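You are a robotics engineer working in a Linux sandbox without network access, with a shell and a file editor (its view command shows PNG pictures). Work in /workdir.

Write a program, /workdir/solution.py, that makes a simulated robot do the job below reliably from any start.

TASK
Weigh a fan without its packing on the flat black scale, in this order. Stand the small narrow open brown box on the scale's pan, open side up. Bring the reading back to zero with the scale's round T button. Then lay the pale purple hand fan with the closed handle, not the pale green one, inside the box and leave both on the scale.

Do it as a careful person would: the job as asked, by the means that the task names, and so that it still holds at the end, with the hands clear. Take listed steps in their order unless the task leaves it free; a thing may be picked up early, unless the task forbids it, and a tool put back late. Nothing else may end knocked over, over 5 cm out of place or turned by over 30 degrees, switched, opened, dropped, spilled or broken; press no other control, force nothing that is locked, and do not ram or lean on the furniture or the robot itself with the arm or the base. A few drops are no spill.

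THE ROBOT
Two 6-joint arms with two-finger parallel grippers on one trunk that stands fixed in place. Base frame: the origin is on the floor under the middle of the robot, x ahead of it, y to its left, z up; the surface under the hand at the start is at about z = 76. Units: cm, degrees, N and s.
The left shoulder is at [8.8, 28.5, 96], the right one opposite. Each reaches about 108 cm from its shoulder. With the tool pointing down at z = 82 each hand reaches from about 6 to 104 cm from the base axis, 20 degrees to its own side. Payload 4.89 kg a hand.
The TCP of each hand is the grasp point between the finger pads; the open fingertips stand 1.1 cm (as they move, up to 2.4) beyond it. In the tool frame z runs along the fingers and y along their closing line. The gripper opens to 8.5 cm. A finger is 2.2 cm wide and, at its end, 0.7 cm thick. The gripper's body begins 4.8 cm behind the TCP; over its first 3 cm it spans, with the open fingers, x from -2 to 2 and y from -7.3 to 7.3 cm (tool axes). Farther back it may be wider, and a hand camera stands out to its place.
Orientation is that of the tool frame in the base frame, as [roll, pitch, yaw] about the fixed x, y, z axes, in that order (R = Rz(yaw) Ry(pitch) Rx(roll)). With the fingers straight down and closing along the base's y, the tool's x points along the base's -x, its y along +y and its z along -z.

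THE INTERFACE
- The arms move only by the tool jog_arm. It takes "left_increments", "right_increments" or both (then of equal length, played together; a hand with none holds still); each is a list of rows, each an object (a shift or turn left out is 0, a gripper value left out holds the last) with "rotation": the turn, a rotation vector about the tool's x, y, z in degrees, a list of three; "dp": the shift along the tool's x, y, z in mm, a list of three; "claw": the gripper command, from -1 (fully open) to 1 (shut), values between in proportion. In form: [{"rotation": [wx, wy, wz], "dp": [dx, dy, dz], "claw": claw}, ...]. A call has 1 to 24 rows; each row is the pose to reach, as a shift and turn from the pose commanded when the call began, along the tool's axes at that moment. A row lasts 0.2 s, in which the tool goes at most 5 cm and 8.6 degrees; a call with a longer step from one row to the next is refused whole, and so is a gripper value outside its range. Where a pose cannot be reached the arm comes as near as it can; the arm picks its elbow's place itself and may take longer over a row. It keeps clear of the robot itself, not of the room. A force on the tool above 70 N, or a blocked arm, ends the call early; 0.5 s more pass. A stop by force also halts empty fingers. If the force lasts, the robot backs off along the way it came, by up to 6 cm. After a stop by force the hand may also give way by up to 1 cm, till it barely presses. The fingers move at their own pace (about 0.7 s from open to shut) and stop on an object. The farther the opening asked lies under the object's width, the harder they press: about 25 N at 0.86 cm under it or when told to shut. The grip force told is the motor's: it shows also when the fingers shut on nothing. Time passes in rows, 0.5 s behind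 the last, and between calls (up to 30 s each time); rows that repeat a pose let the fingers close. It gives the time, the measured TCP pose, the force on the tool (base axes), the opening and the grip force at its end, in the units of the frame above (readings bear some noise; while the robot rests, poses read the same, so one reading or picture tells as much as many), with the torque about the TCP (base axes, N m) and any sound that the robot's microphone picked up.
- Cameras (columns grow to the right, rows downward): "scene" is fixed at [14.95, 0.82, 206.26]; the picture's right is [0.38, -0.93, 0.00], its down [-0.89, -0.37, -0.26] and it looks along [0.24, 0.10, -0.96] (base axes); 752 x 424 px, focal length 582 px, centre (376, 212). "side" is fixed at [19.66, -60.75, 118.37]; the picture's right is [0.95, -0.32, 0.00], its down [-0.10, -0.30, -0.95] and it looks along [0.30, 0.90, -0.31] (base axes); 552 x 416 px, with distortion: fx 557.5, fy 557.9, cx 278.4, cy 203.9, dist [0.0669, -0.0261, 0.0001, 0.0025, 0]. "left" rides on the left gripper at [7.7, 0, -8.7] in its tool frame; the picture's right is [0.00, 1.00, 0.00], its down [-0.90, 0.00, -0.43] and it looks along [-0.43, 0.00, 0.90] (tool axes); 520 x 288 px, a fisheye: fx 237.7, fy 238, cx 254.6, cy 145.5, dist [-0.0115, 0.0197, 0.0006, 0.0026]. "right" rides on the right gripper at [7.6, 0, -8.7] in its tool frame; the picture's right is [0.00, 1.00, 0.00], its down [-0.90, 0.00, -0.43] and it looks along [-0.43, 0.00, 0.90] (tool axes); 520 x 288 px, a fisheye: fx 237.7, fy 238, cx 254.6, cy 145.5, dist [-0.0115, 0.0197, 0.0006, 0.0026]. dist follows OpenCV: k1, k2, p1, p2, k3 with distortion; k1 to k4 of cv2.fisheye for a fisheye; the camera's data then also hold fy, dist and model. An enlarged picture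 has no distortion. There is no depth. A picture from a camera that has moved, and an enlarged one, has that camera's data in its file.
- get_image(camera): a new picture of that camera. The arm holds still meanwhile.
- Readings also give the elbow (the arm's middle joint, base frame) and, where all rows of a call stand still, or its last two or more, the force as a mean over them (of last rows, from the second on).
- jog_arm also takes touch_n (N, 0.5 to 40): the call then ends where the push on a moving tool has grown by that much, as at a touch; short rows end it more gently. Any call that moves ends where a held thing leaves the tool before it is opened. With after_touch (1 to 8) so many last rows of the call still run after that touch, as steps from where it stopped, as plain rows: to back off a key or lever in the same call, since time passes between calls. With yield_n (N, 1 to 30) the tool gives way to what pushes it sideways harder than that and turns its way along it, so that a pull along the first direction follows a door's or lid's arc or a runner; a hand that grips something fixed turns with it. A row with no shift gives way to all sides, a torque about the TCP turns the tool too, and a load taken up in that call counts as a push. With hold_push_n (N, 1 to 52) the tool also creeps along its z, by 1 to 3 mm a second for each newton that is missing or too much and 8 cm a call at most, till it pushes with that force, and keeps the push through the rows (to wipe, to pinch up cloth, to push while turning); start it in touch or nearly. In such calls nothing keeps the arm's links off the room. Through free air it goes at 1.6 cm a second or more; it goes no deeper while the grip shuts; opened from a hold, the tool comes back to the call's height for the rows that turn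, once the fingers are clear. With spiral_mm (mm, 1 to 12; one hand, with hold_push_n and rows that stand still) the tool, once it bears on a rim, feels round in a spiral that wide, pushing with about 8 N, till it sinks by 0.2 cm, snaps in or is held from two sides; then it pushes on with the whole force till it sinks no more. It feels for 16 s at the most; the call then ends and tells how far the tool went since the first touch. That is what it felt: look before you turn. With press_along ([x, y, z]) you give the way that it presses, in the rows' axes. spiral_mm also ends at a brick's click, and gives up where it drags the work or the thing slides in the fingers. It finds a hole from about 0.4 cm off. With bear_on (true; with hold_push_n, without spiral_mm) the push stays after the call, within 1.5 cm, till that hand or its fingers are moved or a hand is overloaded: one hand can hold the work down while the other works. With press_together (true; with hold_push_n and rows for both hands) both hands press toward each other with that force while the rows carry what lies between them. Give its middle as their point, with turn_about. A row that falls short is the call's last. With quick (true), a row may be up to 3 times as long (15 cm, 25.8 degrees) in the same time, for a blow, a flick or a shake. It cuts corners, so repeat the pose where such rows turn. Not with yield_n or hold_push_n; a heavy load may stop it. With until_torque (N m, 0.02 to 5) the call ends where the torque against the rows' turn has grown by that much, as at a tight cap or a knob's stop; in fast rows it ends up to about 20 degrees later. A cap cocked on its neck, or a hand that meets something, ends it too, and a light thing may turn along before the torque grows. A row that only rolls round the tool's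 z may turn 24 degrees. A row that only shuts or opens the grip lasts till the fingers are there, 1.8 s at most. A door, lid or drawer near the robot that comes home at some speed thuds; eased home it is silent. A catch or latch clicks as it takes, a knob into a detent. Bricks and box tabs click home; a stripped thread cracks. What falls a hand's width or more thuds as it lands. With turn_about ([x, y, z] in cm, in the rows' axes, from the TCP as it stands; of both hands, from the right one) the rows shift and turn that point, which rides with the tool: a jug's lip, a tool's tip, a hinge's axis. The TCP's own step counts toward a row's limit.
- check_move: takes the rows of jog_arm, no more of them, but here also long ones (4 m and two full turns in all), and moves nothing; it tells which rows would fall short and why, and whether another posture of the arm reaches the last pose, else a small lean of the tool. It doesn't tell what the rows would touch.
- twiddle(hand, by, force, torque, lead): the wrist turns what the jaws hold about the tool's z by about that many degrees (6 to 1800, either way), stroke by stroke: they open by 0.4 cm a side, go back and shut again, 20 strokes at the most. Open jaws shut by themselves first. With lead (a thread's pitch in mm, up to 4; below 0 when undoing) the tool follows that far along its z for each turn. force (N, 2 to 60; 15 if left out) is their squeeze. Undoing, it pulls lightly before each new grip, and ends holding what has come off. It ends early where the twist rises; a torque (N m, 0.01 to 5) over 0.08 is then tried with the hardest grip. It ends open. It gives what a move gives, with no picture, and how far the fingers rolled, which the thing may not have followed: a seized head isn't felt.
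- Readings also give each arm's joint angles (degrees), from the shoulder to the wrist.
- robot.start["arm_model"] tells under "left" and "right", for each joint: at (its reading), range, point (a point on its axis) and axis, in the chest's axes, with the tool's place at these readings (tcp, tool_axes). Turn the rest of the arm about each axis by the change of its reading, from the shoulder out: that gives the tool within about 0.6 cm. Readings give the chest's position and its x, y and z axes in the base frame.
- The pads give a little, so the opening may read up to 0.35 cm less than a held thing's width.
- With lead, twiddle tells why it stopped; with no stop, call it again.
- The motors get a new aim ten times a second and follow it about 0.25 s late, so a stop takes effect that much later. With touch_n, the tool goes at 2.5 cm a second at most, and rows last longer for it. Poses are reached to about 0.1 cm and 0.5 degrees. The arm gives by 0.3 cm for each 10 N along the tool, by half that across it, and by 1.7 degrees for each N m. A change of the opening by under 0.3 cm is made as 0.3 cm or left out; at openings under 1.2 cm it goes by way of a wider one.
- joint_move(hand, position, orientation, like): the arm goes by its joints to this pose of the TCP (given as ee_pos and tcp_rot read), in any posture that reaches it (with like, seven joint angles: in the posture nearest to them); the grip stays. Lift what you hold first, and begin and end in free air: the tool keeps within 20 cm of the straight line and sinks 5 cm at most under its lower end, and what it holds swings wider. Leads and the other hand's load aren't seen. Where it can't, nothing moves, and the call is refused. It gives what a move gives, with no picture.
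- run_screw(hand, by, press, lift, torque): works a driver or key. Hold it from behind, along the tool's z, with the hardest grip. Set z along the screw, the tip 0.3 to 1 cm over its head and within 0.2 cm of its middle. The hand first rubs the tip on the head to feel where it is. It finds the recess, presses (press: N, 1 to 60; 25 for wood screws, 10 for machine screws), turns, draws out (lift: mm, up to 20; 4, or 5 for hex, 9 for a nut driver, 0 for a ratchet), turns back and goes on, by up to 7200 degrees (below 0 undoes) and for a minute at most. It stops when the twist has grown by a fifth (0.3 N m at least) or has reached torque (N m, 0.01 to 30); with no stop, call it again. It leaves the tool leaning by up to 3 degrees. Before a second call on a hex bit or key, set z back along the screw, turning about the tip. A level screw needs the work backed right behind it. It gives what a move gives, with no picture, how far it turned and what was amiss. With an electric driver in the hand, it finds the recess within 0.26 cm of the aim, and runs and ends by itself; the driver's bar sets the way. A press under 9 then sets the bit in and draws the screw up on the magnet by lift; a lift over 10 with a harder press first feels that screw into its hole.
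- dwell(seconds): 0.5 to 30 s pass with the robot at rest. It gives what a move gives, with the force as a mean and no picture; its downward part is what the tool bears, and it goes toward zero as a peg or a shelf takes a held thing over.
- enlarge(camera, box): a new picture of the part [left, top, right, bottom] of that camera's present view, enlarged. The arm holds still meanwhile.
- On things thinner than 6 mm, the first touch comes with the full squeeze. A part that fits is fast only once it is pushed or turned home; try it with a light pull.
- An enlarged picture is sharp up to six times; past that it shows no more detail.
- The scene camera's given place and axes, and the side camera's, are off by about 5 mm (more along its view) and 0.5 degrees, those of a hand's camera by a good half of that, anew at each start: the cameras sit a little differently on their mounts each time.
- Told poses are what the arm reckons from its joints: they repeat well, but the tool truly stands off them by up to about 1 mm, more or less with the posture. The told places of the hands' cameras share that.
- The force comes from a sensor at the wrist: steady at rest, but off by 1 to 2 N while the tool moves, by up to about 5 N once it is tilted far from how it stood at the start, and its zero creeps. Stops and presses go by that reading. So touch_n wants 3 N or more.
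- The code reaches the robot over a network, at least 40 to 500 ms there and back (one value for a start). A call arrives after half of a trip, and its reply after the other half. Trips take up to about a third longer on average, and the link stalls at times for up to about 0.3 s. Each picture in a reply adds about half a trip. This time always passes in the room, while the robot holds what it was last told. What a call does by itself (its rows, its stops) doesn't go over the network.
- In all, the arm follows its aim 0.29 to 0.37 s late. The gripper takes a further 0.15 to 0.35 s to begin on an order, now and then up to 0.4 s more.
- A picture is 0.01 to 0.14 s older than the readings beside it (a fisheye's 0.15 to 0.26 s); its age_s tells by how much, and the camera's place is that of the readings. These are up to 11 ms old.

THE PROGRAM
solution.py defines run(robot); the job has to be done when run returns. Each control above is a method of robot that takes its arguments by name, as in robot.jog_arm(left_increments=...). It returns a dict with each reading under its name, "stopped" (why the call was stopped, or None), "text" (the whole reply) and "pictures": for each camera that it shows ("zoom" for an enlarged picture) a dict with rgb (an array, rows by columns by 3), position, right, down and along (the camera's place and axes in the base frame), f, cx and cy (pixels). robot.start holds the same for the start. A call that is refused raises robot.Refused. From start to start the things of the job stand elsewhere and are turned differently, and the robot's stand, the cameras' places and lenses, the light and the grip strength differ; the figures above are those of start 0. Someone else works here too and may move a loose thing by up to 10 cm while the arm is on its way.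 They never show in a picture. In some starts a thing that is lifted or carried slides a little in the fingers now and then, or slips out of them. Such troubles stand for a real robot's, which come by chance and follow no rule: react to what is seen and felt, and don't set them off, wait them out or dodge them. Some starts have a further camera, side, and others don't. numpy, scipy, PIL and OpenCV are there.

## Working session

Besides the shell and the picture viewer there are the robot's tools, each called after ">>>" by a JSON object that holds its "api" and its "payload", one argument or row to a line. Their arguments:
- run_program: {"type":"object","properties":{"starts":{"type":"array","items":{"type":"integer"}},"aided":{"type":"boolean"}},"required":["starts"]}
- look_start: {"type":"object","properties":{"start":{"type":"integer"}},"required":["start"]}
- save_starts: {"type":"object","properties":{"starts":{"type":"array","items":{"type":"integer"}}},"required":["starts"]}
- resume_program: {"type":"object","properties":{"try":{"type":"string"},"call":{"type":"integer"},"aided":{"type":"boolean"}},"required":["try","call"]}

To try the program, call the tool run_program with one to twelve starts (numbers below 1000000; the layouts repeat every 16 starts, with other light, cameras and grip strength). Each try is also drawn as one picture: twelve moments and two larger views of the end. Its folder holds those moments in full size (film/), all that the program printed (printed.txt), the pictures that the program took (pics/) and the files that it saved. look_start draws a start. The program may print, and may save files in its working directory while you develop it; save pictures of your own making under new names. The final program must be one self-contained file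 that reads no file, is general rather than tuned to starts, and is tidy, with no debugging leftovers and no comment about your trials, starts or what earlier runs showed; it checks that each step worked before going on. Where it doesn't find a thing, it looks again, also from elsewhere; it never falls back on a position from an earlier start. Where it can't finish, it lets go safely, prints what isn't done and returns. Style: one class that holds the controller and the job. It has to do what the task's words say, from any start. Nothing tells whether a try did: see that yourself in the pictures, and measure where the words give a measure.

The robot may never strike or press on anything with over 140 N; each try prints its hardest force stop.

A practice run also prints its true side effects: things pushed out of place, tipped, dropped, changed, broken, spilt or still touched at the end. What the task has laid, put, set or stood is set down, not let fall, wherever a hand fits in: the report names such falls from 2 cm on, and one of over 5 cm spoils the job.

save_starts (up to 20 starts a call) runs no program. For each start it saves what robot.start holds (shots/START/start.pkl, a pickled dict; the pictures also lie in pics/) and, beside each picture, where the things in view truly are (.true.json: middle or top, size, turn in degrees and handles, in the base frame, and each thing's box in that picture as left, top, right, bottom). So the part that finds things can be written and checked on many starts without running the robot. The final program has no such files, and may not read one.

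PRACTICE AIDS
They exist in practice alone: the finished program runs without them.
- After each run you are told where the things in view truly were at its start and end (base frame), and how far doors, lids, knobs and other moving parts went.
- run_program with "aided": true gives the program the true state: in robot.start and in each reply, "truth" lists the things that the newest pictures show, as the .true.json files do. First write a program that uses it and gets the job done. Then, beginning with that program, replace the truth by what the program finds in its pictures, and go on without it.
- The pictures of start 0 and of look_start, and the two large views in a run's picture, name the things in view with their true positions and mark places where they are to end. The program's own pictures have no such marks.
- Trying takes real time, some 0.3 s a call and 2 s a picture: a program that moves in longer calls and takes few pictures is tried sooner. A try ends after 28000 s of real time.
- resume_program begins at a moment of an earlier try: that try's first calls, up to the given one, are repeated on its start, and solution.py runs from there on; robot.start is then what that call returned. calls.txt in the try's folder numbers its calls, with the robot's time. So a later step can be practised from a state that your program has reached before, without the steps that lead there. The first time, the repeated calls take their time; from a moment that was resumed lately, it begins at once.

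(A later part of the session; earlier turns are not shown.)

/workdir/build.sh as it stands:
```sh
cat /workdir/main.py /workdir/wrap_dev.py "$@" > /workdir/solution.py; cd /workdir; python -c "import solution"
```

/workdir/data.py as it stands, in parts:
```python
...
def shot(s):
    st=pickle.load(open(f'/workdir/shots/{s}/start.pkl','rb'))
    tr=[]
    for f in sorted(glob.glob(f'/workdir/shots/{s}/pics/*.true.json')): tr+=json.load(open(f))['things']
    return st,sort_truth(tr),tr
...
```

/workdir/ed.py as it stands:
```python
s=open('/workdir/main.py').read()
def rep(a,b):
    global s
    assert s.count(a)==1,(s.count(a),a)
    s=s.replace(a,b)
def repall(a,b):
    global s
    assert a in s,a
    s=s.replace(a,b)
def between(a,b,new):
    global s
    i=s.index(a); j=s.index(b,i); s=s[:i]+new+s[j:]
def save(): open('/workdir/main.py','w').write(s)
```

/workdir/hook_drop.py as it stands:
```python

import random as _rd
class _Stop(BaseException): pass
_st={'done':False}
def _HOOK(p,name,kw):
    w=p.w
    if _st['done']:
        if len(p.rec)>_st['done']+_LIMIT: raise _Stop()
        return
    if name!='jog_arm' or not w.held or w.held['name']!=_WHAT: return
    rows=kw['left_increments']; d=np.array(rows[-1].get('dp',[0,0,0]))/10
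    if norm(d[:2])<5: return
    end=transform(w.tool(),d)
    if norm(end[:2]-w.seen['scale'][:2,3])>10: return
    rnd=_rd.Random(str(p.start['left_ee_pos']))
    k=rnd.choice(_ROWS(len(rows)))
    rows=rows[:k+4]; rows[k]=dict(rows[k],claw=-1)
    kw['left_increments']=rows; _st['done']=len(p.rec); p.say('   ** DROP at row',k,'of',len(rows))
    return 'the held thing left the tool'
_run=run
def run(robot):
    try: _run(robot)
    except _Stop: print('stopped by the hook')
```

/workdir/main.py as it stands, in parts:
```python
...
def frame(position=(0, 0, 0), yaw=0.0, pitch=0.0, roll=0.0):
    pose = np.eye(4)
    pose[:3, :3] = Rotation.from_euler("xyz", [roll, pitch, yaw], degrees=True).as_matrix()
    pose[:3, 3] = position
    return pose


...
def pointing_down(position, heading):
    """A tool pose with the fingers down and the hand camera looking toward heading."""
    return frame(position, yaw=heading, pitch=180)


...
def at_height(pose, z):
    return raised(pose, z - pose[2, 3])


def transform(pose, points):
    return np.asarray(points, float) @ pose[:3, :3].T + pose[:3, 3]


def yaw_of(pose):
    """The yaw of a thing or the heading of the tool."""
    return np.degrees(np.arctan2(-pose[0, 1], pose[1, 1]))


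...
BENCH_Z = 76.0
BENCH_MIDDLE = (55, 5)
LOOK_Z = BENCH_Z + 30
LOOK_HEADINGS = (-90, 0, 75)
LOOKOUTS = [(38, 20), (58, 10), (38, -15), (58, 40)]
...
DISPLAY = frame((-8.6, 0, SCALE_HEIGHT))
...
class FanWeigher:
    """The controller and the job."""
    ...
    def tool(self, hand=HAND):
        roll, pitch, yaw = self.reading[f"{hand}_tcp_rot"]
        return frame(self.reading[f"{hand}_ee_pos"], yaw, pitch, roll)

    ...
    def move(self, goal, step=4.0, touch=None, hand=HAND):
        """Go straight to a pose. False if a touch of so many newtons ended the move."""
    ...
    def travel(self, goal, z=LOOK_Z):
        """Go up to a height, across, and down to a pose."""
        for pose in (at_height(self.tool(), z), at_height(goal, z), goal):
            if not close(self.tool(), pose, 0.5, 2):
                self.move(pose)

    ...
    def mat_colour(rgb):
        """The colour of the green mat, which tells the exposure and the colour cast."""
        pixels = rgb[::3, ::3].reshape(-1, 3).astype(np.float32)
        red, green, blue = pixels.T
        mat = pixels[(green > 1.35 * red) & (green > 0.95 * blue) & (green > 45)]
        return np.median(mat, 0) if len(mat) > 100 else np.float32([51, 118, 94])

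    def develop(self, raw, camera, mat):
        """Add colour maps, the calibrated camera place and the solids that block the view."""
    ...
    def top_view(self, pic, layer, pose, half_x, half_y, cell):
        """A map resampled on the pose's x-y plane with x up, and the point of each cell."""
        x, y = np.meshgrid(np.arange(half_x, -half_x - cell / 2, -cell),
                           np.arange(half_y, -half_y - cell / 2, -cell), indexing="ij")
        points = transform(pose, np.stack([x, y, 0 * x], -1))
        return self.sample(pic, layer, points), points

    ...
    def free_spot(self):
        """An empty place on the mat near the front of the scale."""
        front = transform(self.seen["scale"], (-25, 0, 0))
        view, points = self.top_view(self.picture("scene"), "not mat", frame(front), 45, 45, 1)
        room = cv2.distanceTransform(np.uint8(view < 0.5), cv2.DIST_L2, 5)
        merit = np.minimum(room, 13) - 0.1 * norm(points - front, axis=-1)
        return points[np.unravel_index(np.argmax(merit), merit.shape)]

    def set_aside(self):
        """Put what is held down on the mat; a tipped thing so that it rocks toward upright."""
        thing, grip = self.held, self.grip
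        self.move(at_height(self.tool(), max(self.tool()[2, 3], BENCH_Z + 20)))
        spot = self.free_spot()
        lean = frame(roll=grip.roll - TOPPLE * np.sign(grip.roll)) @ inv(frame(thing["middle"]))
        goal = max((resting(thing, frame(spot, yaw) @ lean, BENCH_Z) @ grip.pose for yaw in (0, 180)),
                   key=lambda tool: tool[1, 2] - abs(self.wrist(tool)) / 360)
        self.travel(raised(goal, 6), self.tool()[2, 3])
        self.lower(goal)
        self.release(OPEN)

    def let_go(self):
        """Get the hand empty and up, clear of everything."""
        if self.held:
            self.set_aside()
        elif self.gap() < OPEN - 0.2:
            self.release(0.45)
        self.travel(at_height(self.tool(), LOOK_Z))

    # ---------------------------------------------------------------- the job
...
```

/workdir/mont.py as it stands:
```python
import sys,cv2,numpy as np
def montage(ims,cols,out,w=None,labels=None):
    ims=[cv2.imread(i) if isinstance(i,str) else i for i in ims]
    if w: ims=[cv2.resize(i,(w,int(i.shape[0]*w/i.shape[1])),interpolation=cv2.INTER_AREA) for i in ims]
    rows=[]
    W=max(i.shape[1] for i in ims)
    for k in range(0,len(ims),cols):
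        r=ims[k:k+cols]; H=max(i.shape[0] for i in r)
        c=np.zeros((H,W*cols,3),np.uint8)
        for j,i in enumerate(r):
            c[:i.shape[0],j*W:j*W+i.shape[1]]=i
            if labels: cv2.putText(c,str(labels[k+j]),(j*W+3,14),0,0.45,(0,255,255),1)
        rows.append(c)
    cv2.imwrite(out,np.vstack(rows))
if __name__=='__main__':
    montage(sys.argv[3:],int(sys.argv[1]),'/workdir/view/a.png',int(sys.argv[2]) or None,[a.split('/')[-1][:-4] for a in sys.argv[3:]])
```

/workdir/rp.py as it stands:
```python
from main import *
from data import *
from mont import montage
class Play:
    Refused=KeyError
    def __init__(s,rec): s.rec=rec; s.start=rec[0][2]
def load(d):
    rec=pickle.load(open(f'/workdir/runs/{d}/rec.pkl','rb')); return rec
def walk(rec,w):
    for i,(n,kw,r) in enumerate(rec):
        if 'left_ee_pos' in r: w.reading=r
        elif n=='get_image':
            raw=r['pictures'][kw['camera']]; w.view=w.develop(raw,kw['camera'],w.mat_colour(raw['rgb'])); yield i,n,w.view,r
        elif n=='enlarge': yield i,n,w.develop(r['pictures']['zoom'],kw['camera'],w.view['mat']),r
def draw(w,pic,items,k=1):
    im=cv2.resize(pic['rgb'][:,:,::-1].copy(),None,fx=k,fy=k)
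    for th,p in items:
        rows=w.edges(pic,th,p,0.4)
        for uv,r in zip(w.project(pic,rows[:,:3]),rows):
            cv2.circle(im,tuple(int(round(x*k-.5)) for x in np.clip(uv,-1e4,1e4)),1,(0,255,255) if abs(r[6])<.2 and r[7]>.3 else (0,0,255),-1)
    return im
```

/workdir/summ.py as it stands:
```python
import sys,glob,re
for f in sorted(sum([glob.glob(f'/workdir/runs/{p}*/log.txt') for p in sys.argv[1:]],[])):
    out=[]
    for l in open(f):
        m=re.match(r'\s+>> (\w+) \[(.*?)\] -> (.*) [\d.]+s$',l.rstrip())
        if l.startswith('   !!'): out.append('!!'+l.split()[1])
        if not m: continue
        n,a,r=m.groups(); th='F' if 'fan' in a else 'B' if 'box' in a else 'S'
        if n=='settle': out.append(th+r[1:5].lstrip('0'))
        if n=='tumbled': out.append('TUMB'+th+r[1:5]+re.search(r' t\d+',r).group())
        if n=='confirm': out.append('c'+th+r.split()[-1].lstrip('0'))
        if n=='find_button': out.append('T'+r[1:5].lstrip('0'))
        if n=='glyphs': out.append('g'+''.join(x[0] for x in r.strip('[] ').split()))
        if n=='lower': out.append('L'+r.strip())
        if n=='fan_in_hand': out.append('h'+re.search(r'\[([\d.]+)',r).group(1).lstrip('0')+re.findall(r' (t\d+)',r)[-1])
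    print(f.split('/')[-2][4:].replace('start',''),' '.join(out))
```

```bash
cd /workdir && cat > lg.sh <<'E'
# log after the drop: lg.sh RUN first count
awk '/DROP|left the tool/{f=1} f' runs/$1/log.txt | grep -v "get_image.*} $\|enlarge.*} $" | sed -e "s/{'camera': '\([a-z]*\)'[^}]*}/\1/" -e 's/jog_arm t//' -e "s/, ('scale'[^)]*)//" -e 's/stopped in row \([0-9]*\) (left hand): the force.*/STOP \1/' | cut -c1-170 | tail -n +${2:-1} | head -${3:-50}
E
python summ.py 015; sh lg.sh 015_start24 1 48
```

```text
20 S1.00 T.97 F.99 B1.00 S1.00 cB1.00 F.98 B.93 S.99 cB.84 L0.59 F.98 B1.00 S.99 cS.93 L-0.29 gTF cF.96 h.96t3 h.96t5 cB.98 L0.38 F.71 F.88 B1.00 S.99 gFFFF
21 S1.00 T.97 F.94 B1.00 S1.00 !!confirm !!pick F.96 B1.00 S1.00 cB1.00 F.97 B.54 B.75 B.54 TUMBB0.92 t15 S1.00 cB1.00 L0.60 F.97 B1.00 S.99 cS.97 L-0.19 gTF cF.97 h.97t4 h.95t4 cB.98 L0.85 F.68 F.84 F.79 TUMBF0.78 t0
24 S1.00 T.95 F.93 B1.00 S1.00 cB1.00 F.97 B.89 S.97 cB.98 L-0.11 F.97 B1.00 S1.00 cB1.00 L0.11 F.97 B1.00 S1.00 cS.96 L-0.14 gTF cF.97 h.97t1
   ** DROP at row 1 of 5
32  51.6 [65.84, -10.04, 89.31] [-179.8, 0.3, 90.0] F [0.3, -0.2, -0.8] gap 8.53 the held thing left the tool ['heard: click']
33  53.8 [65.73, -10.07, 106.0] [-179.9, 0.3, 90.0] F [0.0, -0.1, -0.1] gap 8.53  
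34  56.0 [65.96, 7.62, 105.99] [180.0, -0.2, 90.0] F [0.3, 0.1, -0.5] gap 8.53  
35 get_image left [('n box', [47.4, -10.9, 79.7], 5.0, 90), ('d fan', [66.0, 7.6, 79.2], -176.0, 0), ('d fan', [64.0, 24.0, 79.2], 180.0, 0)]
   >> settle [pic purple fan <71.04 8.05 76.00 y-175.9 t0> 1] -> [0.97 <71.06 7.98 76.00 y-175.7 t0>]  0.0s
37  59.3 [65.88, -10.06, 106.1] [-179.9, 0.2, 90.1] F [0.3, -0.5, -0.8] gap 8.53  
38 get_image left [('n box', [47.4, -10.9, 79.7], 5.0, 90), ('d fan', [66.0, 7.6, 79.2], -176.0, 0)]
39  62.1 [46.93, -11.1, 105.92] [179.7, -0.1, 90.1] F [0.2, 0.2, -0.3] gap 8.53  
   >> settle [pic box <46.91 -11.11 76.00 y-84.5 t0> 1] -> [0.89 <47.42 -10.99 76.00 y-84.3 t0>]  0.0s
   >> hollow [<47.42 -10.99 76.00 y-84.3 t0>] -> False 0.19 0.0s
42  66.7 [34.0, -12.37, 106.04] [-179.9, 0.2, -174.3] F [0.2, -0.1, -0.4] gap 8.53  
   >> hollow [<50.91 -10.65 79.50 y-84.3 t90>] -> True 0.70 0.0s
   >> find_opening [<47.42 -10.99 76.00 y-84.3 t0>] -> <50.91 -10.65 79.50 y-84.3 t90>  0.0s
44  69.8 [64.05, -10.03, 105.79] [-179.9, -0.4, -179.8] F [0.0, 0.2, -0.7] gap 8.53  
45 get_image left [('n box', [47.4, -10.9, 79.7], 5.0, 90), ('d fan', [66.0, 7.6, 79.2], -176.0, 0), ('d fan', [64.0, 24.0, 79.2], 180.0, 0)]
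   >> settle [pic scale <63.97 -10.08 76.00 y-179.6 t0> 1] -> [0.97 <64.01 -10.00 76.00 y-179.7 t0>]  0.0s
47  74.3 [47.4, -10.95, 106.0] [179.8, 0.0, 95.4] F [0.2, 0.3, -0.2] gap 8.53  
48  76.5 [47.4, -10.92, 89.4] [179.9, -0.2, 95.9] F [0.3, 0.1, -0.2] gap 8.53  
   >> confirm [box] -> <50.98 -10.63 79.50 y-84.7 t90> 0.98 0.0s
50  78.2 [47.48, -10.97, 86.4] [-179.7, 0.1, 95.4] F [-0.2, 0.1, -0.8] gap 8.53  
51  81.2 [47.49, -11.0, 82.43] [-180.0, -0.2, 94.9] F [-0.1, 0.1, 0.3] gap 8.53  
52  83.6 [47.48, -10.98, 82.46] [-179.9, -0.2, 94.9] F [-0.3, 0.2, 2.7] gap 6.94  
   >> pick [box] -> None  0.1s
53  85.6 [47.44, -10.95, 95.89] [-180.0, -0.1, 94.9] F [-0.3, 0.3, -0.2] gap 6.94  
54 get_image scene [('n box', [47.4, -10.9, 93.1], 141.0, 90), ('d fan', [66.0, 7.6, 79.2], -176.0, 0), ('d fan', [64.0, 24.0, 79.2], 180.0, 0)]
   >> free_spot [] -> [ 35.01 -10.12  76.  ]  0.0s
55  91.1 [35.03, -12.47, 95.93] [-125.1, 0.0, 0.4] F [-0.6, -1.8, 2.9] gap 6.94  
56  92.7 [35.07, -12.52, 88.65] [-125.1, 0.0, -0.1] F [-1.1, -1.4, 2.9] gap 6.94  
57  97.9 [34.96, -12.44, 82.54] [-125.0, 0.0, -0.1] F [-0.6, -1.5, 3.8] gap 6.94 STOP 23
   >> lower [<35.01 -12.50 82.65 y180.0 t125>] -> -0.11  0.0s
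58  99.9 [34.96, -12.44, 82.55] [-125.0, 0.0, -0.1] F [-0.7, -1.5, 3.4] gap 8.53  
59  102.9 [34.92, -16.62, 85.4] [-125.0, 0.0, -0.1] F [-0.6, -1.4, 2.4] gap 8.53  
60  104.3 [34.92, -16.62, 85.41] [-125.0, 0.0, -0.1] F [-0.5, -1.2, 2.5] gap 8.53  
   >> set_aside [] -> None  0.1s
61  106.2 [34.86, -16.53, 104.12] [-125.3, 0.0, -0.2] F [-1.1, -2.4, 2.8] gap 8.53  
62  107.2 [34.85, -16.33, 104.49] [-125.1, 0.0, -0.1] F [-0.4, -1.4, 3.1] gap 8.53  
63  108.2 [34.8, -16.25, 105.17] [-125.4, -0.3, -0.6] F [-0.5, -1.0, 2.8] gap 8.53  
64  109.2 [34.71, -16.12, 105.38] [-125.3, -0.3, -0.5] F [-1.2, -1.6, 3.1] gap 8.53  
65  110.2 [34.82, -16.08, 105.5] [-125.3, -0.3, -0.5] F [-0.9, -1.3, 2.7] gap 8.53  
66  111.8 [34.73, -15.98, 105.88] [-125.4, -0.3, -0.6] F [-1.1, -1.6, 2.9] gap 8.53  
67  117.0 [65.95, 7.66, 106.03] [180.0, 0.1, 90.2] F [-0.4, 0.3, 0.5] gap 8.53  
68 get_image left [('n box', [34.9, -12.9, 79.5], -91.0, 0), ('d fan', [66.0, 7.6, 79.2], -176.0, 0), ('d fan', [64.0, 24.0, 79.2], 180.0, 0)]
   >> settle [pic purple fan <71.03 8.04 76.00 y-176.0 t0> 1] -> [0.97 <71.04 7.98 76.00 y-175.8 t0>]  0.0s
70  121.0 [34.98, -10.11, 106.02] [-180.0, 0.1, 90.1] F [0.0, -0.4, -0.3] gap 8.53  
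71 get_image left [('n box', [34.9, -12.9, 79.5], -91.0, 0), ('d fan', [66.0, 7.6, 79.2], -176.0, 0)]
   >> settle [pic box <34.76 -12.99 76.00 y179.5 t0> 1] -> [1.00 <34.89 -12.99 76.00 y179.5 t0>]  0.0s
   >> hollow [<34.89 -12.99 76.00 y179.5 t0>] -> True 0.72 0.0s
```

```bash
cd /workdir && python - <<'E'
import pickle
rec=pickle.load(open('runs/015_start24/rec.pkl','rb'))
for i in (53,55,57,60,61,62,66): print(i,rec[i][2]['left_joint angles'],rec[i][2]['left_elbow'],rec[i][2]['right_ee_pos'],rec[i][2]['right_elbow'])
print(rec[61][2]['text'][:600])
E
sh lg.sh 015_start21 1 80 | grep -A8 "TUMB\|tumbled \[\[pic pic\] box" | head -20;  sh lg.sh 015_start21 1 100 | grep -A10 "confirm .box" | tail -11
```

```text
53 [40.5, 26.9, 0.0, 83.7, 110.6, 90.1, -44.6] [20.21, 29.0, 133.91] [42.02, -48.01, 112.0] [-6.7, -33.51, 135.68]
55 [58.9, 51.8, 0.0, 45.0, 46.2, 114.7, -108.9] [22.7, 13.03, 122.31] [42.02, -48.02, 112.0] [-6.7, -33.51, 135.68]
57 [59.0, 57.5, 0.0, 54.4, 61.2, 115.0, -109.1] [23.81, 10.91, 118.8] [42.03, -48.01, 112.0] [-6.7, -33.51, 135.68]
60 [60.6, 63.0, 0.0, 39.0, 50.9, 113.8, -108.0] [23.97, 8.7, 115.31] [42.02, -48.01, 112.0] [-6.7, -33.51, 135.68]
61 [60.6, 67.6, 0.0, 2.0, 18.7, 113.8, -108.1] [24.71, 7.39, 112.21] [42.03, -48.01, 111.99] [-6.7, -33.51, 135.68]
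62 [60.5, 67.8, 0.0, 1.1, 17.9, 113.9, -108.1] [24.78, 7.4, 112.1] [42.02, -48.01, 112.0] [-6.7, -33.51, 135.68]
66 [60.6, 66.7, 0.0, 1.1, 17.2, 114.2, -108.3] [24.6, 7.72, 112.81] [42.03, -48.01, 112.0] [-6.7, -33.51, 135.68]
t: 106.2
left_ee_pos: [34.86, -16.53, 104.12]
left_tcp_rot: [-125.3, 0.0, -0.2]
left_contact_force: [-1.1, -2.4, 2.8]
left_ft_torque: [-0.08, -0.11, -0.14]
left_finger_gap: 8.53
left_finger_force: 0.2
left_joint angles: [60.6, 67.6, 0.0, 2.0, 18.7, 113.8, -108.1]
left_elbow: [24.71, 7.39, 112.21]
left hand out of reach, approached as far as the arm can: row 6 (row 6: joint 3 at its end (1 is at the shoulder); short by 1.9 cm and 0.0 degrees)
right_ee_pos: [42.03, -48.01, 111.99]
right_tcp_rot: [180.0, 0.1, 179.9]
right_contact_force: [-0.4, -0.1, 0.9]
right_ft_torque: [0.0, -0.05, -0.01]
right
   >> tumbled [[pic pic] box [48.15 -5.47 79.5 ] [<48.23 -5.38 76.00 y-89.5 t0> <48.70 -5.37 76.00 y-89.8 t0>]] -> [0.92 <49.88 -5.42 77.05 y-89.6 t15>]  2.2s
   >> hollow [<49.88 -5.42 77.05 y-89.6 t15>] -> True 0.83 0.0s
   >> find_opening [<49.88 -5.42 77.05 y-89.6 t15>] -> <49.88 -5.42 77.05 y-89.6 t15>  0.0s
63  102.6 [64.07, -5.08, 105.96] [-179.9, 0.2, -105.1] F [-1.0, 0.5, -0.4] gap 8.51  
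64 get_image left [('n box', [48.9, -5.3, 80.3], 0.0, 15), ('d fan', [66.0, 12.6, 79.2], -176.0, 0), ('d fan', [64.0, 29.0, 79.2], 180.0, 0)]
   >> settle [pic scale <64.04 -5.23 76.00 y-179.7 t0> 1] -> [1.00 <64.05 -5.13 76.00 y-179.7 t0>]  0.0s
66  109.4 [46.7, -5.43, 106.05] [164.7, 0.2, 90.4] F [-1.0, -0.1, 0.4] gap 8.51  
67  110.7 [46.7, -5.43, 106.05] [164.7, 0.3, 90.5] F [-0.7, -0.3, 0.3] gap 8.51  
68  113.1 [46.72, -5.26, 88.61] [164.8, -0.1, 90.5] F [-0.4, -0.6, 0.0] gap 8.51  
   >> confirm [box] -> <65.90 -5.10 77.80 y-89.1 t0> 0.98 0.0s
112  194.5 [65.97, -0.31, 94.11] [179.8, -0.2, -178.5] F [-0.6, 0.6, -1.9] gap 5.47  
113  198.6 [66.06, -0.34, 87.31] [179.8, -0.2, -178.5] F [-0.5, 0.7, -1.7] gap 5.47  
114  200.7 [65.91, -1.3, 87.31] [179.8, -0.2, -178.5] F [-0.5, 0.8, -1.9] gap 5.47  
115  203.6 [65.98, -1.23, 85.02] [-179.3, -0.2, -178.1] F [0.1, 0.4, -1.6] gap 5.47 STOP 11
116  204.9 [66.0, -1.31, 84.98] [-179.6, 0.0, -178.2] F [-0.8, 0.7, -1.3] gap 5.47 STOP 3
   >> lower [<65.98 -1.30 84.13 y1.5 t180>] -> 0.85  0.0s
117  206.8 [66.01, -1.3, 84.97] [180.0, -0.2, -178.2] F [-1.0, 0.8, -0.8] gap 5.96  
118  209.9 [65.99, -1.28, 89.99] [180.0, -0.2, -178.2] F [-0.9, 0.8, -0.9] gap 5.96  
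119  211.8 [65.99, -1.28, 89.98] [180.0, -0.2, -178.2] F [-0.8, 0.9, -0.8] gap 8.51  
120  214.1 [65.95, -1.29, 106.02] [180.0, -0.2, -178.2] F [0.2, 0.1, -1.5] gap 8.51  
```

```bash
cd /workdir && python - <<'E'
from ed import *
rep('''        """An empty place on the mat near the front of the scale."""
        front = transform(self.seen["scale"], (-25, 0, 0))''','''        """An empty place on the mat, between the scale and the working arm."""
        front = transform(self.seen["scale"], (-24, 18, 0))''')
rep('''        self.travel(at_height(self.tool(), LOOK_Z))
''','''        self.move(at_height(self.tool(), max(self.tool()[2, 3], CLEAR_Z)))
        self.move(pointing_down((*self.tool()[:2, 3], LOOK_Z), yaw_of(self.tool())))
''')
rep('''max(self.tool()[2, 3], BENCH_Z + 20)''','''max(self.tool()[2, 3], CLEAR_Z)''')
rep('''LOOK_Z = BENCH_Z + 30
''','''CLEAR_Z, LOOK_Z = BENCH_Z + 20, BENCH_Z + 30
''')
save()
E
cat > cfg.py <<'E'
_WHAT='purple fan'; _LIMIT=130; _ROWS=lambda n:range(0,9)
E
sh build.sh hook_drop.py cfg.py
```

```text
(no output)
```

>>> {"api": "run_program", "payload": {
  "starts": [26,27,28,29,30,31],
  "aided": true
}}

```text
start 26: the program ran to its end; ended at 213 s after 143 calls; force stops 0; side effects: none; picture: runs/016_start26/film.png
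truly, at the start (base frame, cm): fan box middle [41.6, 1.4, 79.5], turned 161.0 degrees; bench scale pan top [70.8, -5.0, 77.8], turned -90.0 degrees; bench scale tare button middle [60.4, -10.5, 77.9], slid to -0.0 (shut 0.0, open 0.2); finished fan middle [71.0, 12.6, 79.2], turned -176.0 degrees; fan box top [41.6, 1.4, 76.1], turned 161.0 degrees; handle cover middle [66.1, 29.0, 79.0], turned 180.0 degrees; finished fan middle [69.0, 29.0, 79.2], turned 180.0 degrees; lot card middle [63.0, -25.0, 76.1], turned -90.0 degrees; handle cover middle [68.1, 12.4, 79.0], turned -176.0 degrees; rubber stamp middle [76.0, -22.0, 79.9], turned -90.0 degrees; bench scale middle [69.0, -5.0, 76.9], turned -90.0 degrees; fan impeller middle [76.0, 13.0, 78.3], turned to -0.0 degrees (shut 0.0, open 360.0); vane wheel middle [81.0, 48.0, 98.5], turned to 0.0 degrees (shut 0.0, open 360.0); ink pad middle [74.0, -40.0, 76.8], turned -90.0 degrees
truly, at the end (base frame, cm): fan box middle [70.8, -5.2, 81.3], turned -179.0 degrees; bench scale pan top [70.8, -5.0, 77.8], turned -90.0 degrees; bench scale tare button middle [60.4, -10.5, 77.9], slid to -0.0 (shut 0.0, open 0.2); finished fan middle [70.8, -5.9, 81.4], turned -89.0 degrees; fan box top [70.8, -5.2, 77.9], turned -179.0 degrees; purple fan power button middle [70.8, -9.8, 81.6], slid to -0.0 (shut 0.0, open 0.1); handle cover middle [70.8, -8.7, 81.1], turned -89.0 degrees; fan impeller middle [70.7, -0.8, 80.5], turned to -6.5 degrees (shut 0.0, open 360.0); bench scale middle [69.0, -5.0, 76.9], turned -90.0 degrees; rubber stamp middle [76.0, -22.0, 79.9], turned -90.0 degrees; lot card middle [63.0, -25.0, 76.1], turned -90.0 degrees; handle cover middle [66.1, 29.0, 79.0], turned 180.0 degrees; finished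 fan middle [69.0, 29.0, 79.2], turned 180.0 degrees; box lid middle [96.0, 17.0, 77.0], turned -90.0 degrees
truly, parts that move: bench scale tare button slides from 0 (shut) to 2 (open) mm: -0 at the start, -0 to 1.5 on the way, -0 at the end; fan impeller turns from 0 (shut) to 360 (open) degrees: -0 at the start, -6.5 to 0.1 on the way, -6.5 at the end; vane wheel turns from 0 (shut) to 360 (open) degrees: 0 at the start, 0 to 0 on the way, 0 at the end; green fan power button slides from 0 (shut) to 1 (open) mm: -0 at the start, -0 to -0 on the way, -0 at the end; purple fan power button slides from 0 (shut) to 1 (open) mm: -0 at the start, -0 to -0 on the way, -0 at the end; fan impeller turns from 0 (shut) to 360 (open) degrees: -0 at the start, -0 to -0 on the way, -0 at the end; fan impeller turns from 0 (shut) to 360 (open) degrees: 0 at the start, 0 to 0 on the way, 0 at the end; fan impeller turns from 0 (shut) to 360 (open) degrees: 0 at the start, 0 to 0 on the way, 0 at the end
Trouble: the box isn't where it was seen.
Trouble: the purple fan slipped out of the fingers.
Done.
t 212.8 144 calls

start 27: the program ran to its end; ended at 203 s after 127 calls; force stops 0; side effects: none; picture: runs/016_start27/film.png
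truly, at the start (base frame, cm): fan box middle [41.9, -9.0, 79.5], turned 75.0 degrees; bench scale pan top [65.8, -10.0, 77.8], turned -90.0 degrees; bench scale tare button middle [55.4, -15.5, 77.9], slid to -0.0 (shut 0.0, open 0.2); finished fan middle [66.0, 7.6, 79.2], turned -176.0 degrees; fan box top [41.9, -9.0, 76.1], turned 75.0 degrees; rubber stamp middle [71.0, -27.0, 79.9], turned -90.0 degrees; lot card middle [58.0, -30.0, 76.1], turned -90.0 degrees; green fan power button middle [60.1, 24.0, 79.4], slid to -0.0 (shut 0.0, open 0.1); handle cover middle [61.1, 24.0, 79.0], turned 180.0 degrees; ink pad middle [69.0, -45.0, 76.8], turned -90.0 degrees; finished fan middle [64.0, 24.0, 79.2], turned 180.0 degrees; purple fan power button middle [62.1, 7.4, 79.4], slid to -0.0 (shut 0.0, open 0.1); handle cover middle [63.1, 7.4, 79.0], turned -176.0 degrees; bench scale middle [64.0, -10.0, 76.9], turned -90.0 degrees; fan impeller middle [71.0, 8.0, 78.3], turned to -0.0 degrees (shut 0.0, open 360.0); shipping carton middle [101.2, -28.5, 85.5], turned -90.0 degrees
truly, at the end (base frame, cm): fan box middle [65.8, -10.1, 81.3], turned 0.0 degrees; bench scale pan top [65.8, -10.0, 77.8], turned -90.0 degrees; bench scale tare button middle [55.4, -15.5, 77.9], slid to -0.0 (shut 0.0, open 0.2); finished fan middle [66.0, -10.8, 81.4], turned -89.0 degrees; fan box top [65.8, -10.1, 77.9], turned 0.0 degrees; purple fan power button middle [66.0, -14.7, 81.6], slid to -0.0 (shut 0.0, open 0.1); handle cover middle [66.0, -13.6, 81.1], turned -89.0 degrees; bench scale middle [64.0, -10.0, 76.9], turned -90.0 degrees; rubber stamp middle [71.0, -27.0, 79.9], turned -90.0 degrees; lot card middle [58.0, -30.0, 76.1], turned -90.0 degrees;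 green fan power button middle [60.1, 24.0, 79.4], slid to -0.0 (shut 0.0, open 0.1); handle cover middle [61.1, 24.0, 79.0], turned 180.0 degrees; ink pad middle [69.0, -45.0, 76.8], turned -90.0 degrees; finished fan middle [64.0, 24.0, 79.2], turned 180.0 degrees; box lid middle [91.0, 12.0, 77.0], turned -90.0 degrees
truly, parts that move: bench scale tare button slides from 0 (shut) to 2 (open) mm: -0 at the start, -0 to 1.5 on the way, -0 at the end; green fan power button slides from 0 (shut) to 1 (open) mm: -0 at the start, -0 to -0 on the way, -0 at the end; purple fan power button slides from 0 (shut) to 1 (open) mm: -0 at the start, -0 to -0 on the way, -0 at the end; fan impeller turns from 0 (shut) to 360 (open) degrees: -0 at the start, -7 to 0.2 on the way, -7 at the end; fan impeller turns from 0 (shut) to 360 (open) degrees: -0 at the start, -0 to -0 on the way, -0 at the end; fan impeller turns from 0 (shut) to 360 (open) degrees: 0 at the start, 0 to 0 on the way, 0 at the end; fan impeller turns from 0 (shut) to 360 (open) degrees: 0 at the start, 0 to 0 on the way, 0 at the end; fan impeller turns from 0 (shut) to 360 (open) degrees: 0 at the start, 0 to 0 on the way, 0 at the end
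Trouble: the purple fan slipped out of the fingers.
Done.
t 202.9 128 calls

start 28: the program ran to its end; ended at 265 s after 157 calls; force stops 0; side effects: none; picture: runs/016_start28/film.png
truly, at the start (base frame, cm): fan box middle [36.6, 12.4, 79.5], turned -171.0 degrees; bench scale pan top [70.8, -5.0, 77.8], turned -90.0 degrees; bench scale tare button middle [60.4, -10.5, 77.9], slid to -0.0 (shut 0.0, open 0.2); finished fan middle [71.0, 12.6, 79.2], turned -176.0 degrees; fan box top [36.6, 12.4, 76.1], turned -171.0 degrees; rubber stamp middle [76.0, -22.0, 79.9], turned -90.0 degrees; lot card middle [63.0, -25.0, 76.1], turned -90.0 degrees; bench scale middle [69.0, -5.0, 76.9], turned -90.0 degrees; green fan power button middle [65.1, 29.0, 79.4], slid to -0.0 (shut 0.0, open 0.1); handle cover middle [66.1, 29.0, 79.0], turned 180.0 degrees; ink pad middle [74.0, -40.0, 76.8], turned -90.0 degrees; purple fan power button middle [67.1, 12.4, 79.4], slid to -0.0 (shut 0.0, open 0.1); finished fan middle [69.0, 29.0, 79.2], turned 180.0 degrees; handle cover middle [68.1, 12.4, 79.0], turned -176.0 degrees; vane wheel middle [81.0, 48.0, 98.5], turned to 0.0 degrees (shut 0.0, open 360.0); shipping carton middle [106.2, -23.5, 85.5], turned -90.0 degrees
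truly, at the end (base frame, cm): fan box middle [70.7, -5.1, 81.3], turned -180.0 degrees; bench scale pan top [70.8, -5.0, 77.8], turned -90.0 degrees; bench scale tare button middle [60.4, -10.5, 77.9], slid to -0.0 (shut 0.0, open 0.2); finished fan middle [70.9, -5.9, 81.4], turned -90.0 degrees; fan box top [70.7, -5.1, 77.9], turned -180.0 degrees; handle cover middle [70.9, -8.7, 81.1], turned -90.0 degrees; fan impeller middle [70.9, -0.8, 80.5], turned to 10.1 degrees (shut 0.0, open 360.0); bench scale middle [69.0, -5.0, 76.9], turned -90.0 degrees; rubber stamp middle [76.0, -22.0, 79.9], turned -90.0 degrees; lot card middle [63.0, -25.0, 76.1], turned -90.0 degrees; green fan power button middle [65.1, 29.0, 79.4], slid to -0.0 (shut 0.0, open 0.1); handle cover middle [66.1, 29.0, 79.0], turned 180.0 degrees; finished fan middle [69.0, 29.0, 79.2], turned 180.0 degrees; box lid middle [96.0, 17.0, 77.0], turned -90.0 degrees
truly, parts that move: bench scale tare button slides from 0 (shut) to 2 (open) mm: -0 at the start, -0 to 1.5 on the way, -0 at the end; green fan power button slides from 0 (shut) to 1 (open) mm: -0 at the start, -0 to -0 on the way, -0 at the end; purple fan power button slides from 0 (shut) to 1 (open) mm: -0 at the start, -0 to -0 on the way, -0 at the end; vane wheel turns from 0 (shut) to 360 (open) degrees: 0 at the start, 0 to 0 on the way, 0 at the end; fan impeller turns from 0 (shut) to 360 (open) degrees: -0 at the start, -0 to 17.7 on the way, 10.1 at the end; fan impeller turns from 0 (shut) to 360 (open) degrees: -0 at the start, -0 to -0 on the way, -0 at the end; fan impeller turns from 0 (shut) to 360 (open) degrees: 0 at the start, 0 to 0 on the way, 0 at the end; fan impeller turns from 0 (shut) to 360 (open) degrees: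 0 at the start, 0 to 0 on the way, 0 at the end
Trouble: the purple fan slipped out of the fingers.
Done.
t 264.7 158 calls

start 29: the program ran to its end; ended at 229 s after 154 calls; force stops 0; side effects: none; picture: runs/016_start29/film.png
truly, at the start (base frame, cm): fan box middle [39.3, 12.5, 79.5], turned -28.0 degrees; bench scale pan top [70.8, -5.0, 77.8], turned -90.0 degrees; bench scale tare button middle [60.4, -10.5, 77.9], slid to -0.0 (shut 0.0, open 0.2); finished fan middle [71.0, 12.6, 79.2], turned -176.0 degrees; fan box top [39.3, 12.5, 76.1], turned -28.0 degrees; vane wheel middle [81.0, 48.0, 98.5], turned to 0.0 degrees (shut 0.0, open 360.0); rubber stamp middle [76.0, -22.0, 79.9], turned -90.0 degrees; lot card middle [63.0, -25.0, 76.1], turned -90.0 degrees; green fan power button middle [65.1, 29.0, 79.4], slid to -0.0 (shut 0.0, open 0.1); handle cover middle [66.1, 29.0, 79.0], turned 180.0 degrees; ink pad middle [74.0, -40.0, 76.8], turned -90.0 degrees; finished fan middle [69.0, 29.0, 79.2], turned 180.0 degrees; bench scale middle [69.0, -5.0, 76.9], turned -90.0 degrees; air tester switch middle [70.6, 65.0, 81.1], turned to 0.0 degrees (shut 0.0, open 90.0); zero key middle [58.8, 64.5, 78.5], slid to -0.0 (shut 0.0, open 0.2); purple fan power button middle [67.1, 12.4, 79.4], slid to -0.0 (shut 0.0, open 0.1)
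truly, at the end (base frame, cm): fan box middle [70.9, -5.1, 81.3], turned 0.0 degrees; bench scale pan top [70.8, -5.0, 77.8], turned -90.0 degrees; bench scale tare button middle [60.4, -10.5, 77.9], slid to -0.0 (shut 0.0, open 0.2); finished fan middle [70.9, -5.8, 81.4], turned -90.0 degrees; fan box top [70.9, -5.1, 77.9], turned 0.0 degrees; handle cover middle [70.9, -8.7, 81.1], turned -90.0 degrees; fan impeller middle [70.8, -0.8, 80.5], turned to -6.6 degrees (shut 0.0, open 360.0); bench scale middle [69.0, -5.0, 76.9], turned -90.0 degrees; rubber stamp middle [76.0, -22.0, 79.9], turned -90.0 degrees; lot card middle [63.0, -25.0, 76.1], turned -90.0 degrees; green fan power button middle [65.1, 29.0, 79.4], slid to -0.0 (shut 0.0, open 0.1); handle cover middle [66.1, 29.0, 79.0], turned 180.0 degrees; finished fan middle [69.0, 29.0, 79.2], turned 180.0 degrees; box lid middle [96.0, 17.0, 77.0], turned -90.0 degrees
truly, parts that move: bench scale tare button slides from 0 (shut) to 2 (open) mm: -0 at the start, -0 to 1.5 on the way, -0 at the end; vane wheel turns from 0 (shut) to 360 (open) degrees: 0 at the start, 0 to 0 on the way, 0 at the end; green fan power button slides from 0 (shut) to 1 (open) mm: -0 at the start, -0 to -0 on the way, -0 at the end; air tester switch turns from 0 (shut) to 90 (open) degrees: 0 at the start, 0 to 0 on the way, 0 at the end; zero key slides from 0 (shut) to 2 (open) mm: -0 at the start, -0 to -0 on the way, -0 at the end; purple fan power button slides from 0 (shut) to 1 (open) mm: -0 at the start, -0 to -0 on the way, -0 at the end; count key slides from 0 (shut) to 2 (open) mm: -0 at the start, -0 to -0 on the way, -0 at the end; fan impeller turns from 0 (shut) to 360 (open) degrees: -0 at the start,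 -6.6 to -0 on the way, -6.6 at the end
Trouble: the box slipped out of the fingers.
Trouble: the purple fan slipped out of the fingers.
Done.
t 229.0 155 calls

start 30: the program ran to its end; ended at 244 s after 165 calls; force stops 0; side effects: none; picture: runs/016_start30/film.png
truly, at the start (base frame, cm): fan box middle [33.4, 29.3, 79.5], turned -65.0 degrees; bench scale pan top [60.8, -10.0, 77.8], turned -90.0 degrees; bench scale tare button middle [50.4, -15.5, 77.9], slid to -0.0 (shut 0.0, open 0.2); finished fan middle [61.0, 7.6, 79.2], turned -176.0 degrees; fan box top [33.4, 29.3, 76.1], turned -65.0 degrees; vane wheel middle [71.0, 43.0, 98.5], turned to 0.0 degrees (shut 0.0, open 360.0); handle cover middle [56.1, 24.0, 79.0], turned 180.0 degrees; green fan power button middle [55.1, 24.0, 79.4], slid to -0.0 (shut 0.0, open 0.1); finished fan middle [59.0, 24.0, 79.2], turned 180.0 degrees; bench scale middle [59.0, -10.0, 76.9], turned -90.0 degrees; air tester switch middle [60.6, 60.0, 81.1], turned to 0.0 degrees (shut 0.0, open 90.0); rubber stamp middle [66.0, -27.0, 79.9], turned -90.0 degrees; lot card middle [53.0, -30.0, 76.1], turned -90.0 degrees; zero key middle [48.8, 59.5, 78.5], slid to -0.0 (shut 0.0, open 0.2); purple fan power button middle [57.1, 7.4, 79.4], slid to -0.0 (shut 0.0, open 0.1); handle cover middle [58.1, 7.4, 79.0], turned -176.0 degrees
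truly, at the end (base frame, cm): fan box middle [60.5, -9.9, 81.3], turned -180.0 degrees; bench scale pan top [60.8, -10.0, 77.8], turned -90.0 degrees; bench scale tare button middle [50.4, -15.5, 77.9], slid to -0.0 (shut 0.0, open 0.2); finished fan middle [60.6, -10.7, 81.4], turned -90.0 degrees; fan box top [60.5, -9.9, 77.9], turned -180.0 degrees; purple fan power button middle [60.6, -14.6, 81.6], slid to -0.0 (shut 0.0, open 0.1); handle cover middle [60.6, -13.5, 81.1], turned -90.0 degrees; bench scale middle [59.0, -10.0, 76.9], turned -90.0 degrees; rubber stamp middle [66.0, -27.0, 79.9], turned -90.0 degrees; lot card middle [53.0, -30.0, 76.1], turned -90.0 degrees; ink pad middle [64.0, -45.0, 76.8], turned -90.0 degrees; green fan power button middle [55.1, 24.0, 79.4], slid to -0.0 (shut 0.0, open 0.1); handle cover middle [56.1, 24.0, 79.0], turned 180.0 degrees; finished fan middle [59.0, 24.0, 79.2], turned 180.0 degrees; box lid middle [86.0, 12.0, 77.0], turned -90.0 degrees
truly, parts that move: bench scale tare button slides from 0 (shut) to 2 (open) mm: -0 at the start, -0 to 1.5 on the way, -0 at the end; vane wheel turns from 0 (shut) to 360 (open) degrees: 0 at the start, 0 to 0 on the way, 0 at the end; green fan power button slides from 0 (shut) to 1 (open) mm: -0 at the start, -0 to -0 on the way, -0 at the end; air tester switch turns from 0 (shut) to 90 (open) degrees: 0 at the start, 0 to 0 on the way, 0 at the end; zero key slides from 0 (shut) to 2 (open) mm: -0 at the start, -0 to -0 on the way, -0 at the end; purple fan power button slides from 0 (shut) to 1 (open) mm: -0 at the start, -0 to -0 on the way, -0 at the end; count key slides from 0 (shut) to 2 (open) mm: -0 at the start, -0 to -0 on the way, -0 at the end; fan impeller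 turns from 0 (shut) to 360 (open) degrees: -0 at the start, -7.1 to 0.4 on the way, -7.1 at the end
Trouble: the purple fan slipped out of the fingers.
Done.
t 244.4 166 calls

start 31: the program ran to its end; ended at 260 s after 150 calls; force stops 0; side effects: none; picture: runs/016_start31/film.png
truly, at the start (base frame, cm): fan box middle [41.5, 31.4, 79.5], turned -66.0 degrees; bench scale pan top [70.8, 0.0, 77.8], turned -90.0 degrees; bench scale tare button middle [60.4, -5.5, 77.9], slid to -0.0 (shut 0.0, open 0.2); finished fan middle [71.0, 17.6, 79.2], turned -176.0 degrees; fan box top [41.5, 31.4, 76.1], turned -66.0 degrees; vane wheel middle [81.0, 53.0, 98.5], turned to 0.0 degrees (shut 0.0, open 360.0); handle cover middle [66.1, 34.0, 79.0], turned 180.0 degrees; finished fan middle [69.0, 34.0, 79.2], turned 180.0 degrees; bench scale middle [69.0, 0.0, 76.9], turned -90.0 degrees; lot card middle [63.0, -20.0, 76.1], turned -90.0 degrees; rubber stamp middle [76.0, -17.0, 79.9], turned -90.0 degrees; zero key middle [58.8, 69.5, 78.5], slid to -0.0 (shut 0.0, open 0.2); air tester switch middle [70.6, 70.0, 81.1], turned to 0.0 degrees (shut 0.0, open 90.0); handle cover middle [68.1, 17.4, 79.0], turned -176.0 degrees; tally counter middle [60.0, 72.0, 77.1], turned -90.0 degrees; count key middle [58.8, 73.6, 78.5], slid to -0.0 (shut 0.0, open 0.2)
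truly, at the end (base frame, cm): fan box middle [71.0, -0.1, 81.3], turned -179.0 degrees; bench scale pan top [70.8, 0.0, 77.8], turned -90.0 degrees; bench scale tare button middle [60.4, -5.5, 77.9], slid to -0.0 (shut 0.0, open 0.2); finished fan middle [71.0, -0.9, 81.4], turned -89.0 degrees; fan box top [71.0, -0.1, 77.9], turned -179.0 degrees; purple fan power button middle [71.1, -4.8, 81.6], slid to -0.0 (shut 0.0, open 0.1); handle cover middle [71.0, -3.7, 81.1], turned -89.0 degrees; fan impeller middle [71.0, 4.2, 80.5], turned to -7.0 degrees (shut 0.0, open 360.0); bench scale middle [69.0, 0.0, 76.9], turned -90.0 degrees; rubber stamp middle [76.0, -17.0, 79.9], turned -90.0 degrees; lot card middle [63.0, -20.0, 76.1], turned -90.0 degrees; handle cover middle [66.1, 34.0, 79.0], turned 180.0 degrees; finished fan middle [69.0, 34.0, 79.2], turned 180.0 degrees; box lid middle [96.0, 22.0, 77.0], turned -90.0 degrees
truly, parts that move: bench scale tare button slides from 0 (shut) to 2 (open) mm: -0 at the start, -0 to 1.5 on the way, -0 at the end; vane wheel turns from 0 (shut) to 360 (open) degrees: 0 at the start, 0 to 0 on the way, 0 at the end; zero key slides from 0 (shut) to 2 (open) mm: -0 at the start, -0 to -0 on the way, -0 at the end; air tester switch turns from 0 (shut) to 90 (open) degrees: 0 at the start, 0 to 0 on the way, 0 at the end; count key slides from 0 (shut) to 2 (open) mm: -0 at the start, -0 to -0 on the way, -0 at the end; green fan power button slides from 0 (shut) to 1 (open) mm: -0 at the start, -0 to -0 on the way, -0 at the end; fan impeller turns from 0 (shut) to 360 (open) degrees: -0 at the start, -7 to 0.3 on the way, -7 at the end; purple fan power button slides from 0 (shut) to 1 (open) mm: -0 at the start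, -0 to -0 on the way, -0 at the end
Trouble: the box slipped out of the fingers.
Trouble: the purple fan slipped out of the fingers.
Done.
t 260.1 151 calls
```

```bash
cd /workdir && cp main.py old/main_v4.py; python summ.py 016 | sed 's/.*gTF cF\(.* gTF\)/..\1/' ; for d in runs/016*; do echo $d; grep -h "DROP" $d/log.txt; awk '/DROP/{f=1} f' $d/log.txt | grep -m1 get_image | cut -c30-140; done; for s in 29 31; do grep -B2 -A9 "row.*left the tool" runs/016_start$s/log.txt | grep "left the tool\|get_image\|89\.[0-9]*\].*7\.[23]" | cut -c1-130; done
```

```text
...95 h.96t0 F.94 B1.00 S.99 gFF cS.97 L-0.19 gTF cF.99 h.96t0 h.93t1 cB.98 L0.13 F.69 F.87 B1.00 S.99 gFFFF
...97 h.96t1 F.95 B.98 S.99 gFF cS.99 L-0.16 gTF cF.98 h.98t1 h.98t0 cB.97 L0.22 F.72 F.88 B1.00 S1.00 gFFFF
...96 h.96t0 F.31 F.28 F.30 TUMBF0.88 t87 B1.00 S.98 cF.91 L0.39 F.89 B1.00 S.99 gTF cF.98 h.95t2 h.96t2 cB.97 L0.31 F.72 F.84 F.86 B1.00 S.99 gFFF
...98 h.97t1 F.87 B1.00 S1.00 gFF cS.94 L-0.15 gTF cF.99 h.96t0 h.96t0 cB.98 L0.17 F.69 F.83 F.84 TUMBF0.81 t0 B1.00 S1.00 gFF
...94 h.98t1 F.18 F.34 F.03 TUMBF0.78 t0 B.97 S.99 cF.99 L0.61 F1.00 B1.00 S1.00 gFF cS.93 L-0.26 gTF cF.96 h.98t1 h.97t0 cB.98 L0.25 F.73 F.87 B1.00 S.99 gFFFF
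...97 h.97t0 F.94 B1.00 S1.00 gFF cS.97 L-0.17 gTF cF.97 h.97t1 h.92t1 cB.98 L0.19 F.71 F.86 B1.00 S.99 gFFFF
runs/016_start26
   ** DROP at row 0 of 4
'} [('n box', [70.7, -5.0, 81.3], -180.0, 0), ('d fan', [72.2, 10.2, 79.2], -165.0, 0), ('scale', [69.0, -5.0, 
runs/016_start27
   ** DROP at row 0 of 4
'} [('n box', [65.9, -9.9, 81.3], 0.0, 0), ('d fan', [67.2, 6.7, 79.2], -172.0, 0), ('scale', [64.0, -10.0, 76.
runs/016_start28
   ** DROP at row 6 of 10
'} [('n box', [70.8, -5.1, 81.3], -180.0, 0), ('d fan', [65.5, 11.3, 78.2], -175.0, 88), ('scale', [69.0, -5.0,
runs/016_start29
   ** DROP at row 1 of 5
'} [('n box', [70.9, -5.1, 81.3], 0.0, 0), ('d fan', [71.6, 9.0, 79.2], -159.0, 0), ('scale', [69.0, -5.0, 76.9
runs/016_start30
   ** DROP at row 6 of 10
'} [('n box', [60.5, -9.8, 81.3], -180.0, 0), ('d fan', [60.7, -2.5, 88.0], -127.0, 0), ('scale', [59.0, -10.0,
runs/016_start31
   ** DROP at row 0 of 4
'} [('n box', [71.0, -0.1, 81.3], 180.0, 0), ('d fan', [72.3, 16.6, 79.2], -172.0, 0), ('scale', [69.0, 0.0, 76
31 jog_arm t 42.1 [39.18, 12.5, 89.24] [-179.6, 0.1, 61.6] F [0.1, 0.2, -0.4] gap 7.3  
32 jog_arm t 43.3 [46.04, 2.15, 89.29] [-179.5, -0.3, 77.9] F [0.0, 0.1, -0.4] gap 6.66 stopped in row 4 (left hand): the held thi
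39 get_image {'camera': 'left'} [('n box', [41.5, 8.9, 79.5], -22.0, 0), ('d fan', [71.0, 12.6, 79.2], -176.0, 0), ('d fan', [69.0
31 jog_arm t 53.4 [41.68, 31.27, 89.23] [180.0, 0.0, -156.1] F [-0.7, 0.4, -1.2] gap 7.33  
32 jog_arm t 57.7 [50.99, -0.08, 89.12] [-179.7, -0.2, 90.1] F [-0.6, 0.9, -0.3] gap 6.34 stopped in row 18 (left hand): the held 
39 get_image {'camera': 'left'} [('n box', [50.5, 2.0, 79.5], -174.0, 0), ('d fan', [71.0, 17.6, 79.2], -176.0, 0), ('d fan', [69.
```

```bash
cd /workdir && cat > t10.py <<'E'
# collect all display views from the recorded runs
from rp import *
import re,sys
data=[]
for d in sorted(os.listdir('runs')):
    if d[:3]<'011' or not os.path.exists(f'runs/{d}/rec.pkl'): continue
    lines=open(f'runs/{d}/log.txt').read().split('\n'); idx={}
    for k,l in enumerate(lines):
        if '>> glyphs' in l: idx[int(lines[k-1].split()[0])]=l.split('->')[1].split(']')[0]
    if not idx: continue
    s=int(d.split('start')[1]); c=shot(s%16)[1]['scale']['centre']
    rec=load(d); w=FanWeigher(Play(rec))
    sh=[l for l in lines if '>> calibrate' in l]
    if not sh: continue
    w.camera_shift=np.array([float(x) for x in sh[0].split('None [')[1].split(']')[0].split()])
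    for i in idx:
        w.reading=[r for n,kw,r in rec[:i] if 'left_ee_pos' in r][-1]
        raw=[r for n,kw,r in rec[:i] if n=='get_image'][-1]['pictures']['left']
        pic=w.develop(rec[i][2]['pictures']['zoom'],'left',w.mat_colour(raw['rgb']))
        view,_=w.top_view(pic,'light',frame((c[0],c[1],76))@DISPLAY,1.8,3.6,0.025)
        data.append((d[:3]+' '+str(s),''.join(x[0] for x in idx[i].strip(' [').split()),view))
pickle.dump(data,open('disp.pkl','wb'))
ims=[cv2.cvtColor(np.uint8(np.clip(np.exp(np.nan_to_num(v)),0,255)),cv2.COLOR_GRAY2BGR) for _,_,v in data]
print(len(data)); montage(ims,8,'view/a.png',150,[a+' '+b for a,b,_ in data])
E
python t10.py
```

```text
55
```

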